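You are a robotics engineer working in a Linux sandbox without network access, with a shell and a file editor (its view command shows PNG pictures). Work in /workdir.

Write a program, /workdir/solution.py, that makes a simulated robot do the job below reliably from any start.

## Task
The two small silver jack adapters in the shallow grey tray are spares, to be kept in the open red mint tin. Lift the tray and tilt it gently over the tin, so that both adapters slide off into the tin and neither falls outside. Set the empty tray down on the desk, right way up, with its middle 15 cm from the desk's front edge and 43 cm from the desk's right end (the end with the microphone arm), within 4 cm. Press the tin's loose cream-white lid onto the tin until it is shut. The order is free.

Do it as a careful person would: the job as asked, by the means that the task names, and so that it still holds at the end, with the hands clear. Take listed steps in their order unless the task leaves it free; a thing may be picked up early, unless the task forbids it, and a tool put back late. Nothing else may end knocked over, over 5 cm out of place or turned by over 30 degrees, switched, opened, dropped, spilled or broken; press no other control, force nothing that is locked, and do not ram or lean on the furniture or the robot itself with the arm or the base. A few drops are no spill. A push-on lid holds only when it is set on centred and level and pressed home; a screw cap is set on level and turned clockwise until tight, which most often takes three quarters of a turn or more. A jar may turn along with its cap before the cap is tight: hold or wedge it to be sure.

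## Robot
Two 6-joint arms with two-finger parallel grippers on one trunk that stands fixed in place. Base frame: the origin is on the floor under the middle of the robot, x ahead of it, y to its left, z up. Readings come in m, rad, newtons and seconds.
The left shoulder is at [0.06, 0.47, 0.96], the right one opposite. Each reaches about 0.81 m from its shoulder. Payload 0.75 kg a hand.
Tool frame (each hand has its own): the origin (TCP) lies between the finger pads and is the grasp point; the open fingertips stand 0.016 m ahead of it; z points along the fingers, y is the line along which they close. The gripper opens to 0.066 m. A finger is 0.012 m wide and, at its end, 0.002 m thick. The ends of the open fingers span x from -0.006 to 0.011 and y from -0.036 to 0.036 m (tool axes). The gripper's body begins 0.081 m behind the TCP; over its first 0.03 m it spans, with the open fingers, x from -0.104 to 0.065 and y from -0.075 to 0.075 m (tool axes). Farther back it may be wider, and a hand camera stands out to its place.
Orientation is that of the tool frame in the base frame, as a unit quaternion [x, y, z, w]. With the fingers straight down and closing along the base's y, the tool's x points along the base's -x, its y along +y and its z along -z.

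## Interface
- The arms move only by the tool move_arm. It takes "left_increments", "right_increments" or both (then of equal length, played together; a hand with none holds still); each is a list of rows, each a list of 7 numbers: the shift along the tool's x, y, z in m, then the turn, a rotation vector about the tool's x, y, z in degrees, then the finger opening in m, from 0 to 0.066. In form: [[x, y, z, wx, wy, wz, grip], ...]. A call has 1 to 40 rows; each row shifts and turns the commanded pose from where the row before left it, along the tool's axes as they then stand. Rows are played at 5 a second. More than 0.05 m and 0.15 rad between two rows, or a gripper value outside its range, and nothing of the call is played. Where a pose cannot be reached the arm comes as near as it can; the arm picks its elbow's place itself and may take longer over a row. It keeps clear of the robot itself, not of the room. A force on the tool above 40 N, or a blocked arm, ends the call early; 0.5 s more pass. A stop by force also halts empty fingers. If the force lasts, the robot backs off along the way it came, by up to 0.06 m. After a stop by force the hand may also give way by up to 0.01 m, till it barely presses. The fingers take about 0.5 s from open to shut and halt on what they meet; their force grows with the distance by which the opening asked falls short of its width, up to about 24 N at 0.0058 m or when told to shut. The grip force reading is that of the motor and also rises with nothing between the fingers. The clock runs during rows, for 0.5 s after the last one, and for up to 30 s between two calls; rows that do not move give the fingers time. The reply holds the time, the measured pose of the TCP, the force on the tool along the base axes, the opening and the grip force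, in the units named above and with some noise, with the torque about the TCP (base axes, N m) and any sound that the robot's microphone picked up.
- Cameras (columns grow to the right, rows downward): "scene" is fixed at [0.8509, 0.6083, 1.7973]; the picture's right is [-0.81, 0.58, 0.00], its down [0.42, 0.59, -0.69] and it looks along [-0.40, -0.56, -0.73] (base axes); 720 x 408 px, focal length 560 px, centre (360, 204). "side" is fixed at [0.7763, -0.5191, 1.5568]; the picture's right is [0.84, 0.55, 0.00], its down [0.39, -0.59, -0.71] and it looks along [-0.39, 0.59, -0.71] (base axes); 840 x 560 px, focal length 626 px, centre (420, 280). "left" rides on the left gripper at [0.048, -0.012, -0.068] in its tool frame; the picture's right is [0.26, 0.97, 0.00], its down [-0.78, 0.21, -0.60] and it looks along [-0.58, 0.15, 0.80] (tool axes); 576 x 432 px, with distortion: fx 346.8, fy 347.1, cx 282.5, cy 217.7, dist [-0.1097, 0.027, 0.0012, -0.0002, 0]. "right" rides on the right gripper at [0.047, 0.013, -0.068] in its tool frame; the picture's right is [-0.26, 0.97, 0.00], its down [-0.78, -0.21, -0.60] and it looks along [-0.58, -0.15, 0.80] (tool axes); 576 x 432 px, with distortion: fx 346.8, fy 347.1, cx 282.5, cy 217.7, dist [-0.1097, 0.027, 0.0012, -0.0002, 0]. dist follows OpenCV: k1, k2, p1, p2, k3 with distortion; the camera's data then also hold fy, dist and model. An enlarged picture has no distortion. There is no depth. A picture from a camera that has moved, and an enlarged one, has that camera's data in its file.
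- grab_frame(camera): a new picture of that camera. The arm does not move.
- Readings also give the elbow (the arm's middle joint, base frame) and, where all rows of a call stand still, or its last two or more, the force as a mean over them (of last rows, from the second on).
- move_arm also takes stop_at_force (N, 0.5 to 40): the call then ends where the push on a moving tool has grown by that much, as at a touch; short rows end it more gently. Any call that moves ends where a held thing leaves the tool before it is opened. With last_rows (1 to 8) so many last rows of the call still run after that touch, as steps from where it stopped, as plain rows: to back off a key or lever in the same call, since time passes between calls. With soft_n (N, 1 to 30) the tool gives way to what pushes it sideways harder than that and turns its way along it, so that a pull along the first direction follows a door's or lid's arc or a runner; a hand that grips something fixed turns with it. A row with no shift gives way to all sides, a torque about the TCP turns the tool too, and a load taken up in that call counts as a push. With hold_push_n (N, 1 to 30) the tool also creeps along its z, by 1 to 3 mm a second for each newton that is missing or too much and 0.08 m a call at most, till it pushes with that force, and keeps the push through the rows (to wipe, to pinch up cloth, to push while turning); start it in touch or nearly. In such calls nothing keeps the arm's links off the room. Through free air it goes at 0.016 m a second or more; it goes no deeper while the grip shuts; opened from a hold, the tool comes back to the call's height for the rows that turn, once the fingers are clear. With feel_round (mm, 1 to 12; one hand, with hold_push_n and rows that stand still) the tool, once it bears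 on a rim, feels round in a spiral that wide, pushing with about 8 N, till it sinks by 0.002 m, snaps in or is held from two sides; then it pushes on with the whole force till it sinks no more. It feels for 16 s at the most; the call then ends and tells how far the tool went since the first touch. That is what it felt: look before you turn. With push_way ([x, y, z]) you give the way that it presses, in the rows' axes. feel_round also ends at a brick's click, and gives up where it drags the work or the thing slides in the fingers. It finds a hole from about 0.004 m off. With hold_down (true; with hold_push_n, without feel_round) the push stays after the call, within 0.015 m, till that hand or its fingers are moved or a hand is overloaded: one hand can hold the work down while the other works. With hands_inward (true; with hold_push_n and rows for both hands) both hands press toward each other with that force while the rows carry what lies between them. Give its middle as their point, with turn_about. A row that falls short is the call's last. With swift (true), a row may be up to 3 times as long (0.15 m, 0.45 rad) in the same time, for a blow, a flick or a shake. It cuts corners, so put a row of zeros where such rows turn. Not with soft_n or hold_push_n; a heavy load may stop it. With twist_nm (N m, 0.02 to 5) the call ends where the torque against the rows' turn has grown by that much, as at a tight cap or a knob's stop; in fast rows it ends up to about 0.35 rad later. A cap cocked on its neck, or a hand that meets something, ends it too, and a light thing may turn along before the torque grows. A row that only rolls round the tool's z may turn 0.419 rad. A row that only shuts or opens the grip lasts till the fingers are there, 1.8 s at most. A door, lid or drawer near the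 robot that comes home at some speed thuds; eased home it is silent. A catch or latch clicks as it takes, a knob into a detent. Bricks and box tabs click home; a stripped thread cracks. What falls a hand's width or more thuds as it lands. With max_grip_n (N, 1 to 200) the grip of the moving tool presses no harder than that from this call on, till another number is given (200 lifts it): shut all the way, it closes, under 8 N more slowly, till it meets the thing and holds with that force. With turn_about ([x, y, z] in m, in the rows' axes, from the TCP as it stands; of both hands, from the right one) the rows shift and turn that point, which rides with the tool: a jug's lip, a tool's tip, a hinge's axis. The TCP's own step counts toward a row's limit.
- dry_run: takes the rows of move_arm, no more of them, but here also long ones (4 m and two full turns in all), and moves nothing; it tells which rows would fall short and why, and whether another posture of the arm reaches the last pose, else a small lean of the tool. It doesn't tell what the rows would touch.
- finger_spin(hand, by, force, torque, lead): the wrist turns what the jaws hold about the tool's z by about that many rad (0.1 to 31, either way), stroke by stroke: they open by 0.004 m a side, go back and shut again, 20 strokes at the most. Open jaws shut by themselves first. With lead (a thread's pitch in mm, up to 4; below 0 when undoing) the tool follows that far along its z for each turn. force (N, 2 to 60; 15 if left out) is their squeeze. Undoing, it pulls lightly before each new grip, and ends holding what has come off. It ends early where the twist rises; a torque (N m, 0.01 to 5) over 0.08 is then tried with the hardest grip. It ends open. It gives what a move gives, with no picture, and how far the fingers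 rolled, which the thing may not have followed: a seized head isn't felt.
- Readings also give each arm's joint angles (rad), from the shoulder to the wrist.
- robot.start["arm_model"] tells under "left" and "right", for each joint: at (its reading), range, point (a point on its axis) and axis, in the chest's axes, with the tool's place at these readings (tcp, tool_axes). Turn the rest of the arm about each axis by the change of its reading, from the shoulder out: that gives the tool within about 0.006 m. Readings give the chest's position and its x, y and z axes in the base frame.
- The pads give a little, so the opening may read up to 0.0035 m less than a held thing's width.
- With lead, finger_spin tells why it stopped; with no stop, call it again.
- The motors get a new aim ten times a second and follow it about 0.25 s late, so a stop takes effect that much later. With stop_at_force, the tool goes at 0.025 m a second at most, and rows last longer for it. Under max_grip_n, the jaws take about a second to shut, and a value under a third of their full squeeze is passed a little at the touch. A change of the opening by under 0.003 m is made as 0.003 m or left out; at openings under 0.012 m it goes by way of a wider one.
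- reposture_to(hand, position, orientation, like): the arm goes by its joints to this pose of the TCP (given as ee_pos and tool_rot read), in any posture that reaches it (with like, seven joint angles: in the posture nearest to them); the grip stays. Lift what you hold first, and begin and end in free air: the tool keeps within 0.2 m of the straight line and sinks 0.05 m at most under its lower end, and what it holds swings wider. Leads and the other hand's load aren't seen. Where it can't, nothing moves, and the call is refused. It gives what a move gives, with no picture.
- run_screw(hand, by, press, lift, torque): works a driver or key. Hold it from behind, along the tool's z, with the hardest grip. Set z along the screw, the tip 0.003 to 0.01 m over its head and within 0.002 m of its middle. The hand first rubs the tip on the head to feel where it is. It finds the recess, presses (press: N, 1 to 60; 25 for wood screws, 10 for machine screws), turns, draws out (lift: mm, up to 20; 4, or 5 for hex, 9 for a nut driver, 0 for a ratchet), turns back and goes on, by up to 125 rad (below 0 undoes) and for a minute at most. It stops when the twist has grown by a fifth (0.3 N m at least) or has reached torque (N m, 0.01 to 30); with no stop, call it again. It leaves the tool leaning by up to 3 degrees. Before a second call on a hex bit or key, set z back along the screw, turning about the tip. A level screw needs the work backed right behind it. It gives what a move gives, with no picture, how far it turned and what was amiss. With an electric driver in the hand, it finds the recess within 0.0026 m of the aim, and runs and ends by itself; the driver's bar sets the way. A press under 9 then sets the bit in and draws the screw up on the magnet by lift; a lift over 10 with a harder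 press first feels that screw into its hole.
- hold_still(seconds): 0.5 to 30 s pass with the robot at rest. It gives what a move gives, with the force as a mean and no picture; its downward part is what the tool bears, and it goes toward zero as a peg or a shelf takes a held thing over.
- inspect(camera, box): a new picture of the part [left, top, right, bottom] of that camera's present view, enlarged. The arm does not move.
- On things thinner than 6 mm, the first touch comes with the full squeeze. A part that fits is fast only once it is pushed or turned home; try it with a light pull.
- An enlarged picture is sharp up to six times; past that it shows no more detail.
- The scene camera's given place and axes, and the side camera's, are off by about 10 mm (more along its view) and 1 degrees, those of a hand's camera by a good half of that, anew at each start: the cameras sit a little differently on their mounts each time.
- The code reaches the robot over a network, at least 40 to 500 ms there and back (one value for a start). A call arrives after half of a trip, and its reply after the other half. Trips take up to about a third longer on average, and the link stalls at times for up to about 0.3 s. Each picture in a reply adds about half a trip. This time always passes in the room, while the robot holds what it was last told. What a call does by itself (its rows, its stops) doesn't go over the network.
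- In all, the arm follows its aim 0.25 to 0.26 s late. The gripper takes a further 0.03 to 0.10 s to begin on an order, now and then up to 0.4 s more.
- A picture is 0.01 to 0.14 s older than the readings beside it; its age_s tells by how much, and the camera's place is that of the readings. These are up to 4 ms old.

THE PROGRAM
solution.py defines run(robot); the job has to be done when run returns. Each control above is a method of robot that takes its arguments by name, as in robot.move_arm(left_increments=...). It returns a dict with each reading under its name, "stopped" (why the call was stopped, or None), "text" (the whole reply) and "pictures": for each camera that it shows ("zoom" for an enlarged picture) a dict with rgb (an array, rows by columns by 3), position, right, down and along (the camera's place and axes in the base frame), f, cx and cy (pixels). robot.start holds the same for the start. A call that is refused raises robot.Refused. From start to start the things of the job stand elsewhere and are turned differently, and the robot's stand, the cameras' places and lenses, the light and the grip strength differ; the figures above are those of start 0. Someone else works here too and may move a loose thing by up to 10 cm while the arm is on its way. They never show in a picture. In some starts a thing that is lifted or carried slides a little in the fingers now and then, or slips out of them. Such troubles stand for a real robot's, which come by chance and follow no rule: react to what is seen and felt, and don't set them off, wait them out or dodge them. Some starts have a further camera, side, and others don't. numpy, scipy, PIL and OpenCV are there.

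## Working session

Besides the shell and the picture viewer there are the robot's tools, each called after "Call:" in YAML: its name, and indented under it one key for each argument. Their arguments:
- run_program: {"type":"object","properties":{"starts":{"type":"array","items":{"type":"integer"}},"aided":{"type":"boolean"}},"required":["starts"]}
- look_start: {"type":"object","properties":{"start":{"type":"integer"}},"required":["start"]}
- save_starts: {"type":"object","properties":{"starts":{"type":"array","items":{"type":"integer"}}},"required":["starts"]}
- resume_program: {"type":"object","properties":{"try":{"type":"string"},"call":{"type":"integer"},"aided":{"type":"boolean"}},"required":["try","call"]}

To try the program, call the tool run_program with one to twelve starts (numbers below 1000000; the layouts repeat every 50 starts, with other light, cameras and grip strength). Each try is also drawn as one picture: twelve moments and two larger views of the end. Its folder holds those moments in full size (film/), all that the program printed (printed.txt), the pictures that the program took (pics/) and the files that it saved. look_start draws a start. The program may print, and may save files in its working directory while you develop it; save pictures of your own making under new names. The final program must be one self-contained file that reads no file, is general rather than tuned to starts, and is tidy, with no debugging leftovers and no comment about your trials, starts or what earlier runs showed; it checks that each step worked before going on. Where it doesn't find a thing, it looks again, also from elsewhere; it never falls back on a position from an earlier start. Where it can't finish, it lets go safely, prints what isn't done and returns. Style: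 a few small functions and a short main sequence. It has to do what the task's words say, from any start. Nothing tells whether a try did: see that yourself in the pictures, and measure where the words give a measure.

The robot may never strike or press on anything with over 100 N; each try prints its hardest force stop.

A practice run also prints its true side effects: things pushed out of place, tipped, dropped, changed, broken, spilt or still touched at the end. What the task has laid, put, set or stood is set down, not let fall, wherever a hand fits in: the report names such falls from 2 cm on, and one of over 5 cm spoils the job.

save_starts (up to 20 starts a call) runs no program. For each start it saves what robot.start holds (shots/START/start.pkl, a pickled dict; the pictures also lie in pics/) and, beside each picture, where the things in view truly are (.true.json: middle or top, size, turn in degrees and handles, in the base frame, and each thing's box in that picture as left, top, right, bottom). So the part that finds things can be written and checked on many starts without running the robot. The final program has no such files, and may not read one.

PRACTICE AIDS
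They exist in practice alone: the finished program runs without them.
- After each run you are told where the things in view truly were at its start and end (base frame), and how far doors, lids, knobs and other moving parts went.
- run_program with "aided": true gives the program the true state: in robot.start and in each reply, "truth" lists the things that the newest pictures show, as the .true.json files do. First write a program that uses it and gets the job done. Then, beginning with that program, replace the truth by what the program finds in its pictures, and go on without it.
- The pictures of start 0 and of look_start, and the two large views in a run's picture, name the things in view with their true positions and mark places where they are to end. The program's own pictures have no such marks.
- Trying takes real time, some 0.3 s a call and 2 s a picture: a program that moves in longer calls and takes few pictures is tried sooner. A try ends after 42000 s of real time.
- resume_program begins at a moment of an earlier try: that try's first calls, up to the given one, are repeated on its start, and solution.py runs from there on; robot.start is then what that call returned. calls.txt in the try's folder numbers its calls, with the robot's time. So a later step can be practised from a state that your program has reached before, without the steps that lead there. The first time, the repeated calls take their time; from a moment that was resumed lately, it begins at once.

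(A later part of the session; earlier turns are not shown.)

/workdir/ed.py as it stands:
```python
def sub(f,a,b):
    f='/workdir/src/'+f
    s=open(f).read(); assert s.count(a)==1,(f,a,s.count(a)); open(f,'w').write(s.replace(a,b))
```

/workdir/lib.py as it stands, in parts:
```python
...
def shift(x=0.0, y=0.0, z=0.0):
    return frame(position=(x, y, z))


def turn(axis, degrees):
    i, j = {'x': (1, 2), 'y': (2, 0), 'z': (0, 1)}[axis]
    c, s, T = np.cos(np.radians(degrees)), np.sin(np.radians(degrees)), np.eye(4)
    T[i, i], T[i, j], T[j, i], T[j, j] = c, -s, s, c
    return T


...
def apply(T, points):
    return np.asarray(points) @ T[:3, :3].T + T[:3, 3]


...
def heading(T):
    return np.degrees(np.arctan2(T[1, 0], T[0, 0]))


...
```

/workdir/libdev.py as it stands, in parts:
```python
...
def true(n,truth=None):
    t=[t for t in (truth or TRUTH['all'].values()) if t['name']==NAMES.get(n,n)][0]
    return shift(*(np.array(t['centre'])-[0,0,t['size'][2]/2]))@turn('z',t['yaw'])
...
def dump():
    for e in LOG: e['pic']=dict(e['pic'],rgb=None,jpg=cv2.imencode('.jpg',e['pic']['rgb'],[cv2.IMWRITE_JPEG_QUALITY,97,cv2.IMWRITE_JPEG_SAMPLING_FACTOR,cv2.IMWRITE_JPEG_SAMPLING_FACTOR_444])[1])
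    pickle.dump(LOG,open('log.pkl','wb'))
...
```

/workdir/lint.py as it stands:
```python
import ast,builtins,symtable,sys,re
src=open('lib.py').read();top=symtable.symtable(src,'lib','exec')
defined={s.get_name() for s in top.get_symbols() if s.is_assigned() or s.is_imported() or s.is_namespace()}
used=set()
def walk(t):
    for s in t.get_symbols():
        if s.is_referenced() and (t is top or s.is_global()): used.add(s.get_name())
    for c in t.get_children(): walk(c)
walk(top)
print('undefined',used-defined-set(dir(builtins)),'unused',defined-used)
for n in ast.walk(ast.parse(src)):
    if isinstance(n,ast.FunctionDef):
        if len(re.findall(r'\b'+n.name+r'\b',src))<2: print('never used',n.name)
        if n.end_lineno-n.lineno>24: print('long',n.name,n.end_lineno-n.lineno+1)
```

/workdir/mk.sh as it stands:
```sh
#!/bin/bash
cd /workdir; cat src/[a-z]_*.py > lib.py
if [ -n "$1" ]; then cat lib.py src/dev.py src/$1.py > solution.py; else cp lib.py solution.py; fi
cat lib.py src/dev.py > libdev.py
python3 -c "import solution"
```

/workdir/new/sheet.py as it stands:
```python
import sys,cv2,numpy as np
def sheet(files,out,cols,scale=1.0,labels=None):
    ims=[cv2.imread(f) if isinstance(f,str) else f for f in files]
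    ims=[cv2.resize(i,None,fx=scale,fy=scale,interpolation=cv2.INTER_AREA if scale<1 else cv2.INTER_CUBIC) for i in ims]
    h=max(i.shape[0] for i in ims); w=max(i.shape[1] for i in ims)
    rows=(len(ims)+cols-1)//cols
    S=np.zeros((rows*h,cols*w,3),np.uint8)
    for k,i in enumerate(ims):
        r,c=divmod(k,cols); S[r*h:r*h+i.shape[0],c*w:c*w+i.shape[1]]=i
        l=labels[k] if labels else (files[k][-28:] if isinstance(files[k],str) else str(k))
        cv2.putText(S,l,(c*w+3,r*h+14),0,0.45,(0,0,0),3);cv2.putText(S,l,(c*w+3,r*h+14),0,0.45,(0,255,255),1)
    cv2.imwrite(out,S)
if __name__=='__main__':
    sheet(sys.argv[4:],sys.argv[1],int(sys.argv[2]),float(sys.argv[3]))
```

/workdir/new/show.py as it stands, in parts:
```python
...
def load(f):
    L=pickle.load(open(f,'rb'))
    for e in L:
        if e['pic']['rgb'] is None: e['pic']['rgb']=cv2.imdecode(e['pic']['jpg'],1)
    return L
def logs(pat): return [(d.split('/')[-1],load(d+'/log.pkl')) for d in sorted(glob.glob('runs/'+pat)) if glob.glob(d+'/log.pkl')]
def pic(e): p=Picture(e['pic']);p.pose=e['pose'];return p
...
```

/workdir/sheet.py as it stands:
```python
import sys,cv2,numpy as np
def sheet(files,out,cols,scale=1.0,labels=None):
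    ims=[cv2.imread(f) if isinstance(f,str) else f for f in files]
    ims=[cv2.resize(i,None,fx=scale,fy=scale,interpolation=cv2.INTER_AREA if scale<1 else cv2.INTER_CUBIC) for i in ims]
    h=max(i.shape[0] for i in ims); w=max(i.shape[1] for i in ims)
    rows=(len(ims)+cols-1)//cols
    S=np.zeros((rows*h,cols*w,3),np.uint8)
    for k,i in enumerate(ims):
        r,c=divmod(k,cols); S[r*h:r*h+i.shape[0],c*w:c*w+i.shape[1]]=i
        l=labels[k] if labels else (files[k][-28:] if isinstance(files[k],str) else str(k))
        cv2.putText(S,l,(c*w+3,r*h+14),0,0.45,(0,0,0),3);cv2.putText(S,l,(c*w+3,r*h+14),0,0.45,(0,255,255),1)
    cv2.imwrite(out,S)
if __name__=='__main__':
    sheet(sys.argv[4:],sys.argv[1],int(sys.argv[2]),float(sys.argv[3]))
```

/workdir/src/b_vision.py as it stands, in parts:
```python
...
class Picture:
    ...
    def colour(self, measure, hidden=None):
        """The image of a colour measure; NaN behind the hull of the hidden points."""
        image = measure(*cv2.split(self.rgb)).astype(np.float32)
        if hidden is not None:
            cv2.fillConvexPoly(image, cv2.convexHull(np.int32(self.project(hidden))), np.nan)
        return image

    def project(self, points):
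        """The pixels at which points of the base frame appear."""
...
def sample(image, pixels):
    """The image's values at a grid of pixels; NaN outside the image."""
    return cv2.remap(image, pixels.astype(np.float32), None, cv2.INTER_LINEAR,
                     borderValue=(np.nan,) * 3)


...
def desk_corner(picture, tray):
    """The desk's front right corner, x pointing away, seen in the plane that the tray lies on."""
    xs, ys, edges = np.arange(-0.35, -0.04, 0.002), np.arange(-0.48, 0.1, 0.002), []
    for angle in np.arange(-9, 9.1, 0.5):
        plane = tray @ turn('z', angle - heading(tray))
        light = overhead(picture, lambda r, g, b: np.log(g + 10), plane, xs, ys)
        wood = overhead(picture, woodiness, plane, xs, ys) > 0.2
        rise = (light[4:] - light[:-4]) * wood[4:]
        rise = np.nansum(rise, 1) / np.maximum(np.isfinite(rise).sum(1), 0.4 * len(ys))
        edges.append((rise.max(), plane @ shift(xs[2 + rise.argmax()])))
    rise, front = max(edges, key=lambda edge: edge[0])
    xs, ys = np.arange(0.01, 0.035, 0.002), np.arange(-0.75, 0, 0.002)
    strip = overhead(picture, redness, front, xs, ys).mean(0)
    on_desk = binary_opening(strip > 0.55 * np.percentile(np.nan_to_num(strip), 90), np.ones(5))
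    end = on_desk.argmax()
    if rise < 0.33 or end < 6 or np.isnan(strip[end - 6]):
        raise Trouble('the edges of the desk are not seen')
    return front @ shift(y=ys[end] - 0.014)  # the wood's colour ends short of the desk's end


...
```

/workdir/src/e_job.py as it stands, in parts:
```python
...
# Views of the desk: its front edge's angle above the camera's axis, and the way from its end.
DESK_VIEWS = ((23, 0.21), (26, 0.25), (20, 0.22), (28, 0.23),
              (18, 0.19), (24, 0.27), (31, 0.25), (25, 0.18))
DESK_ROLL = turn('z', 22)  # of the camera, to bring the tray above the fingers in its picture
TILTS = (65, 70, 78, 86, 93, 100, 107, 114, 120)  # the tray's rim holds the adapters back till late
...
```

View /workdir/v/a.png

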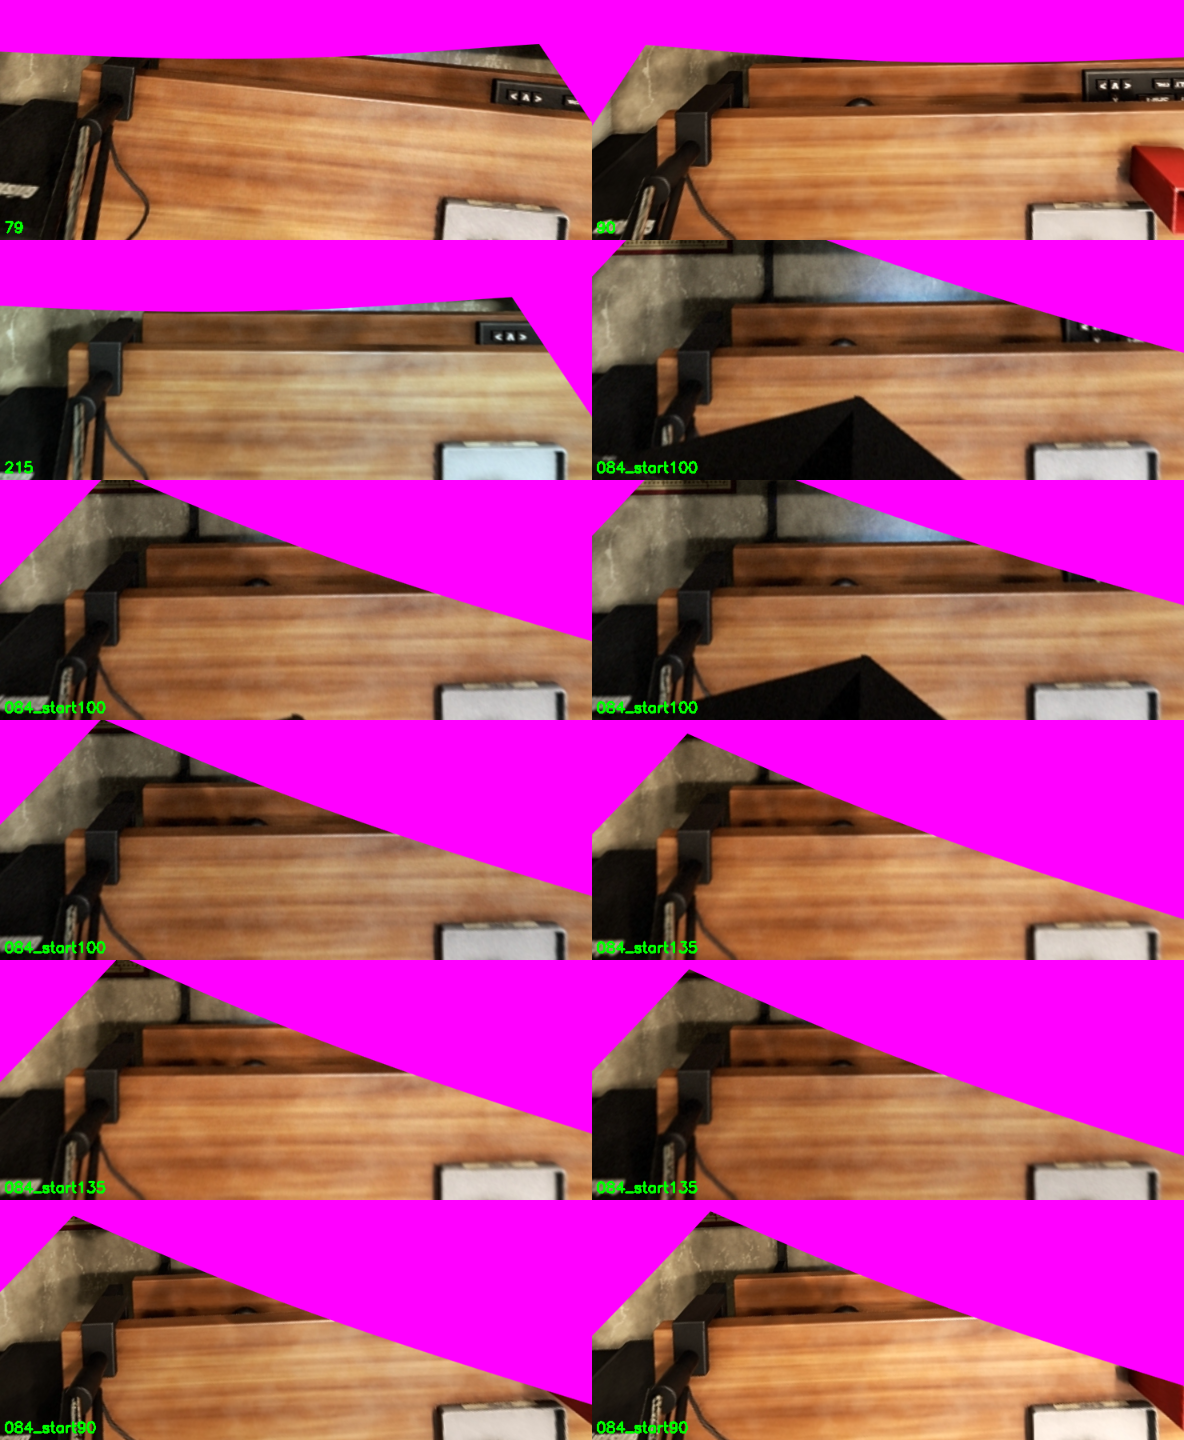

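```bash
cd /workdir && cat > t172.py <<'E'
from show import *
D=pickle.load(open('desks.pkl','rb'))
E=[('old',o['start'],e) for o in D for e in o['desk'][-1:]]+[('new',n[9:],e) for n,L in logs('084_*') for e in L if e['tag']=='desk']
xs,ys=np.arange(-0.35,-0.04,0.002),np.arange(-0.18,0.3,0.002);out=[];names=['plain','red0.1','red0.2','soft']
for kind,n,e in E:
    if e['pic']['rgb'] is None: e['pic']['rgb']=cv2.imdecode(e['pic']['jpg'],1)
    p=pic(e);tray=e['T'];R=[]
    li,wo,re_=p.colour(lambda r,g,b:np.log(g+10)),p.colour(woodiness),p.colour(redness)
    base=tray@turn('z',-heading(tray))@shift(y=-.3)
    for angle in np.arange(-9,9.1,0.5):
        plane=base@turn('z',angle)
        grid=np.stack([*np.meshgrid(xs,ys,indexing='ij'),np.zeros((len(xs),len(ys)))],-1);u=p.project(apply(plane,grid))
        light,w,red=sample(li,u),sample(wo,u),sample(re_,u);wood=w>.2
        r0=(light[4:]-light[:-4])*wood[4:];out_=np.roll(red,2,0)[:-4]
        V=[r0,r0*(out_>.1),r0*(out_>.2),r0*np.exp(light[4:])/150]
        R.append([np.nansum(r,1)/np.maximum(np.isfinite(r).sum(1),.4*len(ys)) for r in V])
    R=np.array(R).max(0);x=xs[2:-2]
    # true edge: innermost strong local maximum of the plain score
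    m=R[0];xi=x[m>.75*min(m.max(),.45)].max();xt=x[np.argmax(m*(x>xi-.025))]
    out.append([(r[np.abs(x-xt)<.006].max(),r[x<xt-.025].max(),r[x>xt+.025].max(),xi-xt) for r in R])
A=np.array(out);pickle.dump(A,open('edge.pkl','wb'))
for k,nm in enumerate(names):
    a=A[:,k];ro,ri=a[:,1]/a[:,0],a[:,2]/a[:,0]
    print(nm,'true',np.percentile(a[:,0],[0,5,50]).round(2),'outer',np.percentile(a[:,1],[50,95,100]).round(2),'inner',np.percentile(a[:,2],[50,95,100]).round(2),'ratio out',np.sort(ro)[-4:].round(2),[E[i][1] for i in np.argsort(ro)[-4:]],'in',np.sort(ri)[-3:].round(2))
E
timeout 570 python3 t172.py
```

```text
plain true [0.38 0.64 0.87] outer [0.34 0.66 0.8 ] inner [0.2  0.22 0.25] ratio out [0.85 0.9  0.91 1.06] [157, 90, 129, 215] in [0.3  0.31 0.31]
red0.1 true [0.13 0.48 0.84] outer [0.22 0.46 0.5 ] inner [0.18 0.21 0.25] ratio out [0.59 0.6  0.61 0.71] [107, 41, 89, 319] in [0.4  0.41 1.04]
red0.2 true [0.   0.01 0.57] outer [0.12 0.39 0.48] inner [0.1  0.19 0.24] ratio out [1.82 2.1   nan  nan] [133, 129, 157, 215] in [0.98  nan  nan]
soft true [0.36 0.58 0.94] outer [0.29 0.48 0.59] inner [0.19 0.23 0.25] ratio out [0.59 0.63 0.63 0.66] [90, 89, 41, 215] in [0.31 0.31 0.31]/workdir/t172.py:23: RuntimeWarning: invalid value encountered in divide
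  a=A[:,k];ro,ri=a[:,1]/a[:,0],a[:,2]/a[:,0]
```

```bash
cd /workdir && python3 - <<'E'
s=open('t172.py').read()
s=s.replace("names=['plain','red0.1','red0.2','soft']","names=['plain','rel1','rel2','rel2 unclipped']")
s=s.replace("V=[r0,r0*(out_>.1),r0*(out_>.2),r0*np.exp(light[4:])/150]","b=np.exp(light[4:]-np.median(light[wood]));V=[r0,r0*np.minimum(b,1),r0*np.minimum(b,1)**2,r0*b**2]")
open('t173.py','w').write(s)
E
timeout 570 python3 t173.py
```

```text
plain true [0.38 0.64 0.87] outer [0.34 0.66 0.8 ] inner [0.2  0.22 0.25] ratio out [0.85 0.9  0.91 1.06] [157, 90, 129, 215] in [0.3  0.31 0.31]
rel1 true [0.37 0.58 0.84] outer [0.28 0.47 0.64] inner [0.18 0.2  0.21] ratio out [0.63 0.67 0.73 0.77] [89, 129, 90, 215] in [0.3  0.3  0.32]
rel2 true [0.35 0.55 0.83] outer [0.25 0.43 0.52] inner [0.17 0.19 0.2 ] ratio out [0.59 0.6  0.64 0.65] [117, 90, 41, 89] in [0.3  0.3  0.32]
rel2 unclipped true [0.4  0.67 1.13] outer [0.31 0.51 0.58] inner [0.24 0.29 0.32] ratio out [0.59 0.59 0.63 0.67] [111, 117, 89, 41] in [0.33 0.34 0.35]
```

```bash
cd /workdir && cat > e1.py <<'E'
from ed import sub
sub('e_job.py', """DESK_VIEWS = ((23, 0.21), (26, 0.25), (20, 0.22), (28, 0.23),
              (18, 0.19), (24, 0.27), (31, 0.25), (25, 0.18))
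""", """DESK_VIEWS = ((26, 0.24), (27, 0.22), (23, 0.21), (29, 0.25),
              (20, 0.22), (31, 0.23), (24, 0.27), (28, 0.19))
""")
sub('b_vision.py', """np.arange(-0.48, 0.1, 0.002), []""", """np.arange(-0.48, 0, 0.002), []""")
sub('b_vision.py', """        rise = (light[4:] - light[:-4]) * wood[4:]
""", """        top = np.exp(2 * np.minimum(light - np.median(light[wood]), 0))  # a shelf below is darker
        rise = (light[4:] - light[:-4]) * (wood * top)[4:]
""")
sub('b_vision.py', "if rise < 0.33 or", "if rise < 0.28 or")
E
python3 e1.py; ./mk.sh log; cat > t174.py <<'E'
from show import *
D=pickle.load(open('desks.pkl','rb'))
E=[('old',o['start'],e) for o in D for e in o['desk'][-1:]]+[('new',n[9:],e) for n,L in logs('084_*') for e in L if e['tag']=='desk']
R={'old':[],'new':[]}
for kind,n,e in E:
    if e['pic']['rgb'] is None: e['pic']['rgb']=cv2.imdecode(e['pic']['jpg'],1)
    try: c=desk_corner(pic(e),e['T'])
    except Trouble: print(kind,n,'none');continue
    t=true('tray',e['truth'].values())[:2,3]-np.array(e['truth']['studio desk']['top'][:2])+[.18,.72]
    err=((inv(c)@e['T'])[:2,3]-t)*1000;R[kind].append(err)
    if norm(err)>12: print(kind,n,err)
for k,v in R.items(): print(k,len(v),np.mean(v,0),np.std(v,0),np.abs(v).max(0))
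E
timeout 570 python3 t174.py
```

```text
new 319 [ 6. 12.]
old 101 [1.0099 0.9703] [1.7263 2.0414] [4. 6.]
new 26 [2.0769 1.7692] [1.708  2.9523] [ 6. 12.]
```

```bash
cd /workdir && python3 - <<'E'
import cv2,json,glob,numpy as np
from sheet import sheet
ims=[];lab=[]
for s in (332,338):
    for f in sorted(glob.glob(f'runs/083_start{s}/pics/*_zoom.json')):
        j=json.load(open(f));j=j.get('camera',j) if isinstance(j.get('camera'),dict) else j
        if j['along'][2]<-0.985 and 0.98<j['position'][2]<1.06:
            ims.append(cv2.imread(f[:-5]+'.png'));lab.append(f'{s} {f.split("/")[-1][:3]}')
print(lab);sheet(ims[1::2][:12],'v/a.png',4,0.55,lab[1::2][:12])
E
```

```text
['332 264', '332 265', '332 268', '332 269', '332 273', '332 274', '332 343', '332 344', '332 347', '332 348', '332 352', '332 353', '338 246', '338 247', '338 251', '338 252', '338 256', '338 257', '338 327', '338 328', '338 331', '338 332', '338 336', '338 337']
```

View /workdir/v/a.png

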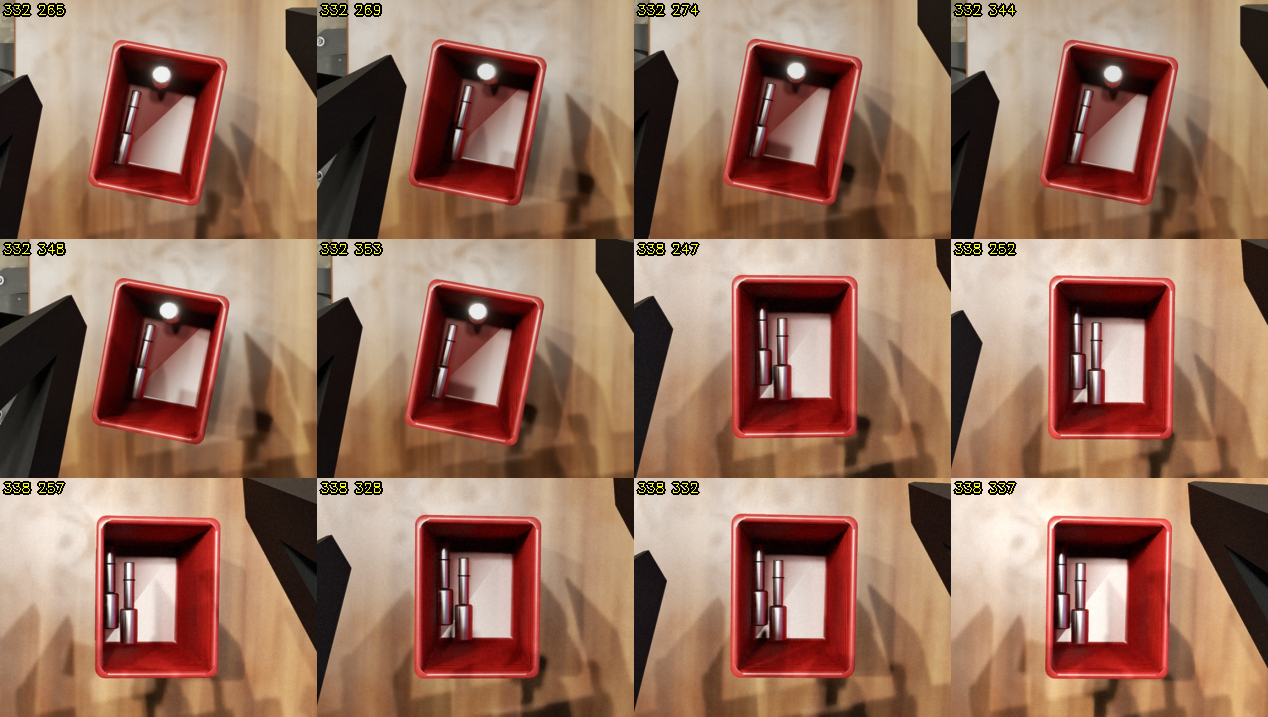

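View /workdir/runs/083_start342/film.png

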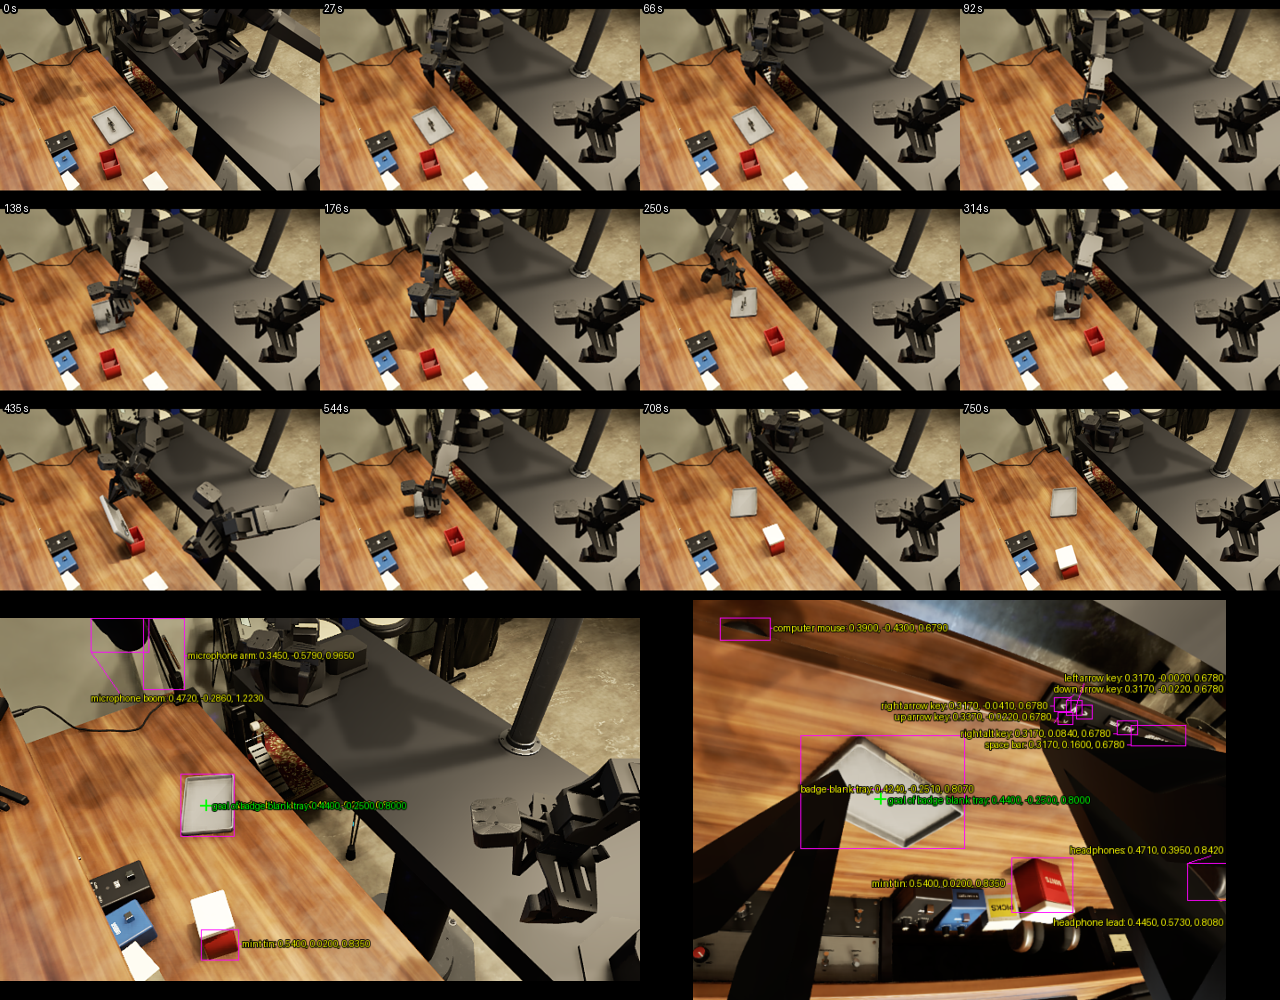

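```bash
cd /workdir && cat runs/0[6-8]*_start*/printed.txt | grep "^Trouble" | sed 's/row [0-9]*/row N/' | cut -c1-110 | sort | uniq -c | sort -nr | head -30; ls -d runs/0[6-8]*_start* | wc -l; grep -l "feels nothing" runs/0[5-8]*/printed.txt; echo; for d in runs/0[6-8]*_start*; do n=$(grep -c "^Trouble" $d/printed.txt); [ $n -ge 4 ] && echo $n $d $(tail -1 $d/printed.txt | cut -c1-50); done; echo; cat runs/0[6-8]*/trace.txt | grep " cal " | awk '{print $4}' | sort -n | head -12 | tr '\n' ' '
```

```text
     57 Trouble: the right arm has stopped in row N (right hand): the held thing left the tool; the commanded pose is 
     31 Trouble: the tin is not seen where it should be.
     28 Trouble: the lid is out of reach.
     10 Trouble: the tray and the edges of the desk are not seen together.
     10 Trouble: the tin is not found.
      9 Trouble: the lid is not heard to snap home.
      7 Trouble: the left arm has stopped in row N (left hand): the held thing left the tool; the commanded pose is no
      7 Trouble: the adapter is not seen from close by.
      6 Trouble: the right hand has missed its grasp.
      4 Trouble: the lid is not seen where it should be.
      4 Trouble: the lid is not found.
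      4 Trouble: the adapter is not found.
      3 Trouble: the left hand has missed its grasp.
      2 Trouble: the tray is not seen where it should be.
      2 Trouble: the tin is not back in its place with its lid shut.
      2 Trouble: the adapters are not both seen in the tin.
      1 Trouble: the right hand feels nothing to rest on.
      1 Trouble: the right arm has stopped in row N (right hand): the force on the tool passed its limit at 40 N (the 
      1 Trouble: the lid is not seen from close by.
      1 Trouble: the left arm has stopped in row N (left hand): the force on the tool passed its limit at 40 N (the re
167
runs/083_start342/printed.txt

12 runs/060_start100 Not done: shutting the tin, putting the tin back w
10 runs/061_start117 Not done: putting the tin back with its lid shut.
5 runs/062_start125 The job is done.
11 runs/063_start151 Not done: putting the tin back with its lid shut.
4 runs/064_start156 The job is done.
10 runs/065_start40 Not done: finding the things, pouring the adapters
4 runs/065_start41 The job is done.
10 runs/069_start200 Not done: putting the tin back with its lid shut.
10 runs/069_start213 Not done: pouring the adapters into the tin, setti
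4 runs/069_start215 The job is done.
10 runs/069_start229 Not done: shutting the tin, putting the tin back w
10 runs/083_start330 Not done: finding the things, pouring the adapters
4 runs/083_start342 The job is done.

0.63 0.63 0.65 0.80 0.82 0.82 0.83 0.84 0.84 0.85 0.85 0.85 
```

```bash
cd /workdir && awk '{k=$4; if(k==p){n++} else {if(p=="move_arm"&&n>=16) print s,"-",$1-1,"n",n,"t",ts,"-",$2; n=1;s=$1;ts=$2}; p=k}' runs/083_start342/calls.txt; python3 - <<'E'
import json,glob,numpy as np
for f in sorted(glob.glob('/workdir/runs/083_start342/pics/*.json')):
    n=f.split('/')[-1]
    if 'zoom' in n or n.startswith('000'): continue
    j=json.load(open(f));print(n[:-5],np.round(j['position'],2).tolist(),end='; ')
E
```

```text
49 - 71 n 23 t 79.0 - 105.6
89 - 116 n 28 t 141.1 - 168.4
142 - 158 n 17 t 204.2 - 225.9
222 - 247 n 26 t 316.8 - 341.2
364 - 381 n 18 t 476.6 - 505.5
400 - 425 n 26 t 538.1 - 564.0
477 - 510 n 34 t 613.4 - 652.8
521 - 564 n 44 t 661.4 - 711.0
577 - 599 n 23 t 721.6 - 746.2
002_right [0.14, -0.18, 1.14]; 004_left [0.24, 0.21, 1.14]; 007_right [0.12, -0.14, 1.15]; 013_right [0.1, -0.41, 1.24]; 015_right [0.1, -0.41, 1.24]; 018_right [0.31, -0.22, 0.97]; 025_right [0.1, -0.46, 1.24]; 027_right [0.1, -0.46, 1.24]; 031_right [0.1, -0.44, 1.24]; 033_right [0.1, -0.44, 1.24]; 038_left [0.11, 0.15, 1.16]; 042_left [0.11, 0.07, 1.16]; 046_left [0.31, 0.24, 0.98]; 051_right [0.3, -0.23, 0.97]; 055_right [0.3, -0.23, 0.97]; 088_right [0.28, -0.3, 0.97]; 096_right [0.12, -0.24, 1.14]; 100_right [0.3, -0.26, 0.98]; 104_right [0.29, -0.26, 0.97]; 140_right [0.28, -0.31, 0.97]; 145_right [0.41, -0.09, 0.98]; 153_right [0.26, -0.32, 0.97]; 157_right [0.39, -0.09, 0.99]; 160_right [0.32, -0.11, 0.99]; 187_left [0.29, 0.13, 1.0]; 191_right [0.31, -0.13, 1.0];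 195_right [0.27, -0.32, 0.97]; 213_left [0.32, 0.26, 1.04]; 225_right [0.12, -0.25, 1.15]; 227_right [0.12, -0.08, 1.15]; 230_right [0.12, -0.24, 1.15]; 232_right [0.12, -0.07, 1.15]; 234_right [0.12, -0.35, 1.15]; 236_right [0.12, -0.18, 1.15]; 238_right [0.12, -0.25, 1.15]; 240_right [0.12, -0.08, 1.15]; 243_right [0.12, -0.19, 1.15]; 245_right [0.12, -0.02, 1.15]; 247_right [0.27, -0.32, 0.97]; 251_right [0.26, -0.31, 0.97]; 283_right [0.28, -0.31, 0.97]; 287_right [0.12, -0.25, 1.15]; 290_right [0.12, -0.08, 1.15]; 292_right [0.12, -0.25, 1.15]; 294_right [0.12, -0.07, 1.15]; 296_right [0.12, -0.35, 1.15]; 298_right [0.12, -0.18, 1.15]; 300_right [0.12, -0.25, 1.15]; 302_right [0.12, -0.08, 1.15]; 305_right [0.12, -0.19, 1.15]; 307_right [0.12, -0.02, 1.15]; 309_right [0.26, -0.32, 0.97]; 314_left [0.3, 0.12, 1.01]; 319_right [0.31, -0.13, 1.0]; 322_right [0.26, -0.31, 0.97]; 339_left [0.32, 0.26, 1.04]; 350_left [0.32, 0.26, 1.04]; 356_left [0.32, 0.26, 1.04]; 361_left [0.32, 0.26, 1.04]; 366_left [0.32, 0.26, 1.04]; 371_left [0.32, 0.26, 1.04]; 376_left [0.26, 0.22, 1.01]; 381_left [0.26, 0.22, 1.01]; 387_left [0.26, 0.22, 1.01]; 392_left [0.26, 0.22, 1.01]; 397_left [0.26, 0.22, 1.01]; 402_left [0.26, 0.22, 1.01]; 424_right [0.26, -0.32, 0.97]; 435_right [0.25, -0.32, 0.97]; 439_right [0.25, -0.32, 0.97]; 470_right [0.28, -0.31, 0.97]; 476_left [0.3, 0.12, 1.0]; 479_left [0.29, 0.24, 0.97]; 498_left [0.43, 0.25, 0.85]; 558_right [0.3, -0.13, 1.04]; 561_right [0.3, -0.13, 1.04]; 614_right [0.3, -0.13, 1.04]; 617_right [0.3, -0.12, 1.04]; 650_right [0.4, -0.09, 1.01]; 
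```

```bash
cd /workdir && ./mk.sh && python3 lint.py; awk 'length>100' solution.py; cp -r src src_v17; cp solution.py final_v17.py; diff final_v16.py solution.py
```

```text
undefined set() unused {'run'}
long fit 27
426c426
<     xs, ys, edges = np.arange(-0.35, -0.04, 0.002), np.arange(-0.35, 0.1, 0.002), []
---
>     xs, ys, edges = np.arange(-0.35, -0.04, 0.002), np.arange(-0.48, 0, 0.002), []
431c431,433
<         rise = np.nan_to_num((light[4:] - light[:-4]) * wood[4:]).mean(1)
---
>         top = np.exp(2 * np.minimum(light - np.median(light[wood]), 0))  # a shelf below is darker
>         rise = (light[4:] - light[:-4]) * (wood * top)[4:]
>         rise = np.nansum(rise, 1) / np.maximum(np.isfinite(rise).sum(1), 0.4 * len(ys))
438c440
<     if rise < 0.33 or end < 6 or np.isnan(strip[end - 6]):
---
>     if rise < 0.28 or end < 6 or np.isnan(strip[end - 6]):
737c739
<     def aimed(self, eye, target):
---
>     def aimed(self, eye, target, roll=np.eye(4)):
742c744
<         return camera @ inv(self.mount)
---
>         return camera @ roll @ inv(self.mount)
940,941c942,944
< DESK_VIEWS = ((28, 0.25), (30, 0.23), (26, 0.25), (32, 0.21),
<               (28, 0.21), (24, 0.29), (34, 0.23), (30, 0.3))
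---
> DESK_VIEWS = ((26, 0.24), (27, 0.22), (23, 0.21), (29, 0.25),
>               (20, 0.22), (31, 0.23), (24, 0.27), (28, 0.19))
> DESK_ROLL = turn('z', 22)  # of the camera, to bring the tray above the fingers in its picture
1024c1027
<         arm, x, y, height = self.use('right'), 0.1, corner[1, 3] + aside, 0.44
---
>         arm, x, y, height = self.use('right'), 0.11, corner[1, 3] + aside, 0.42
1028c1031
<         arm.move(arm.aimed((x, y, DESK + height), (x + ahead, y, DESK)), rest=3)
---
>         arm.move(arm.aimed((x, y, DESK + height), (x + ahead, y, DESK), DESK_ROLL), rest=3)
```

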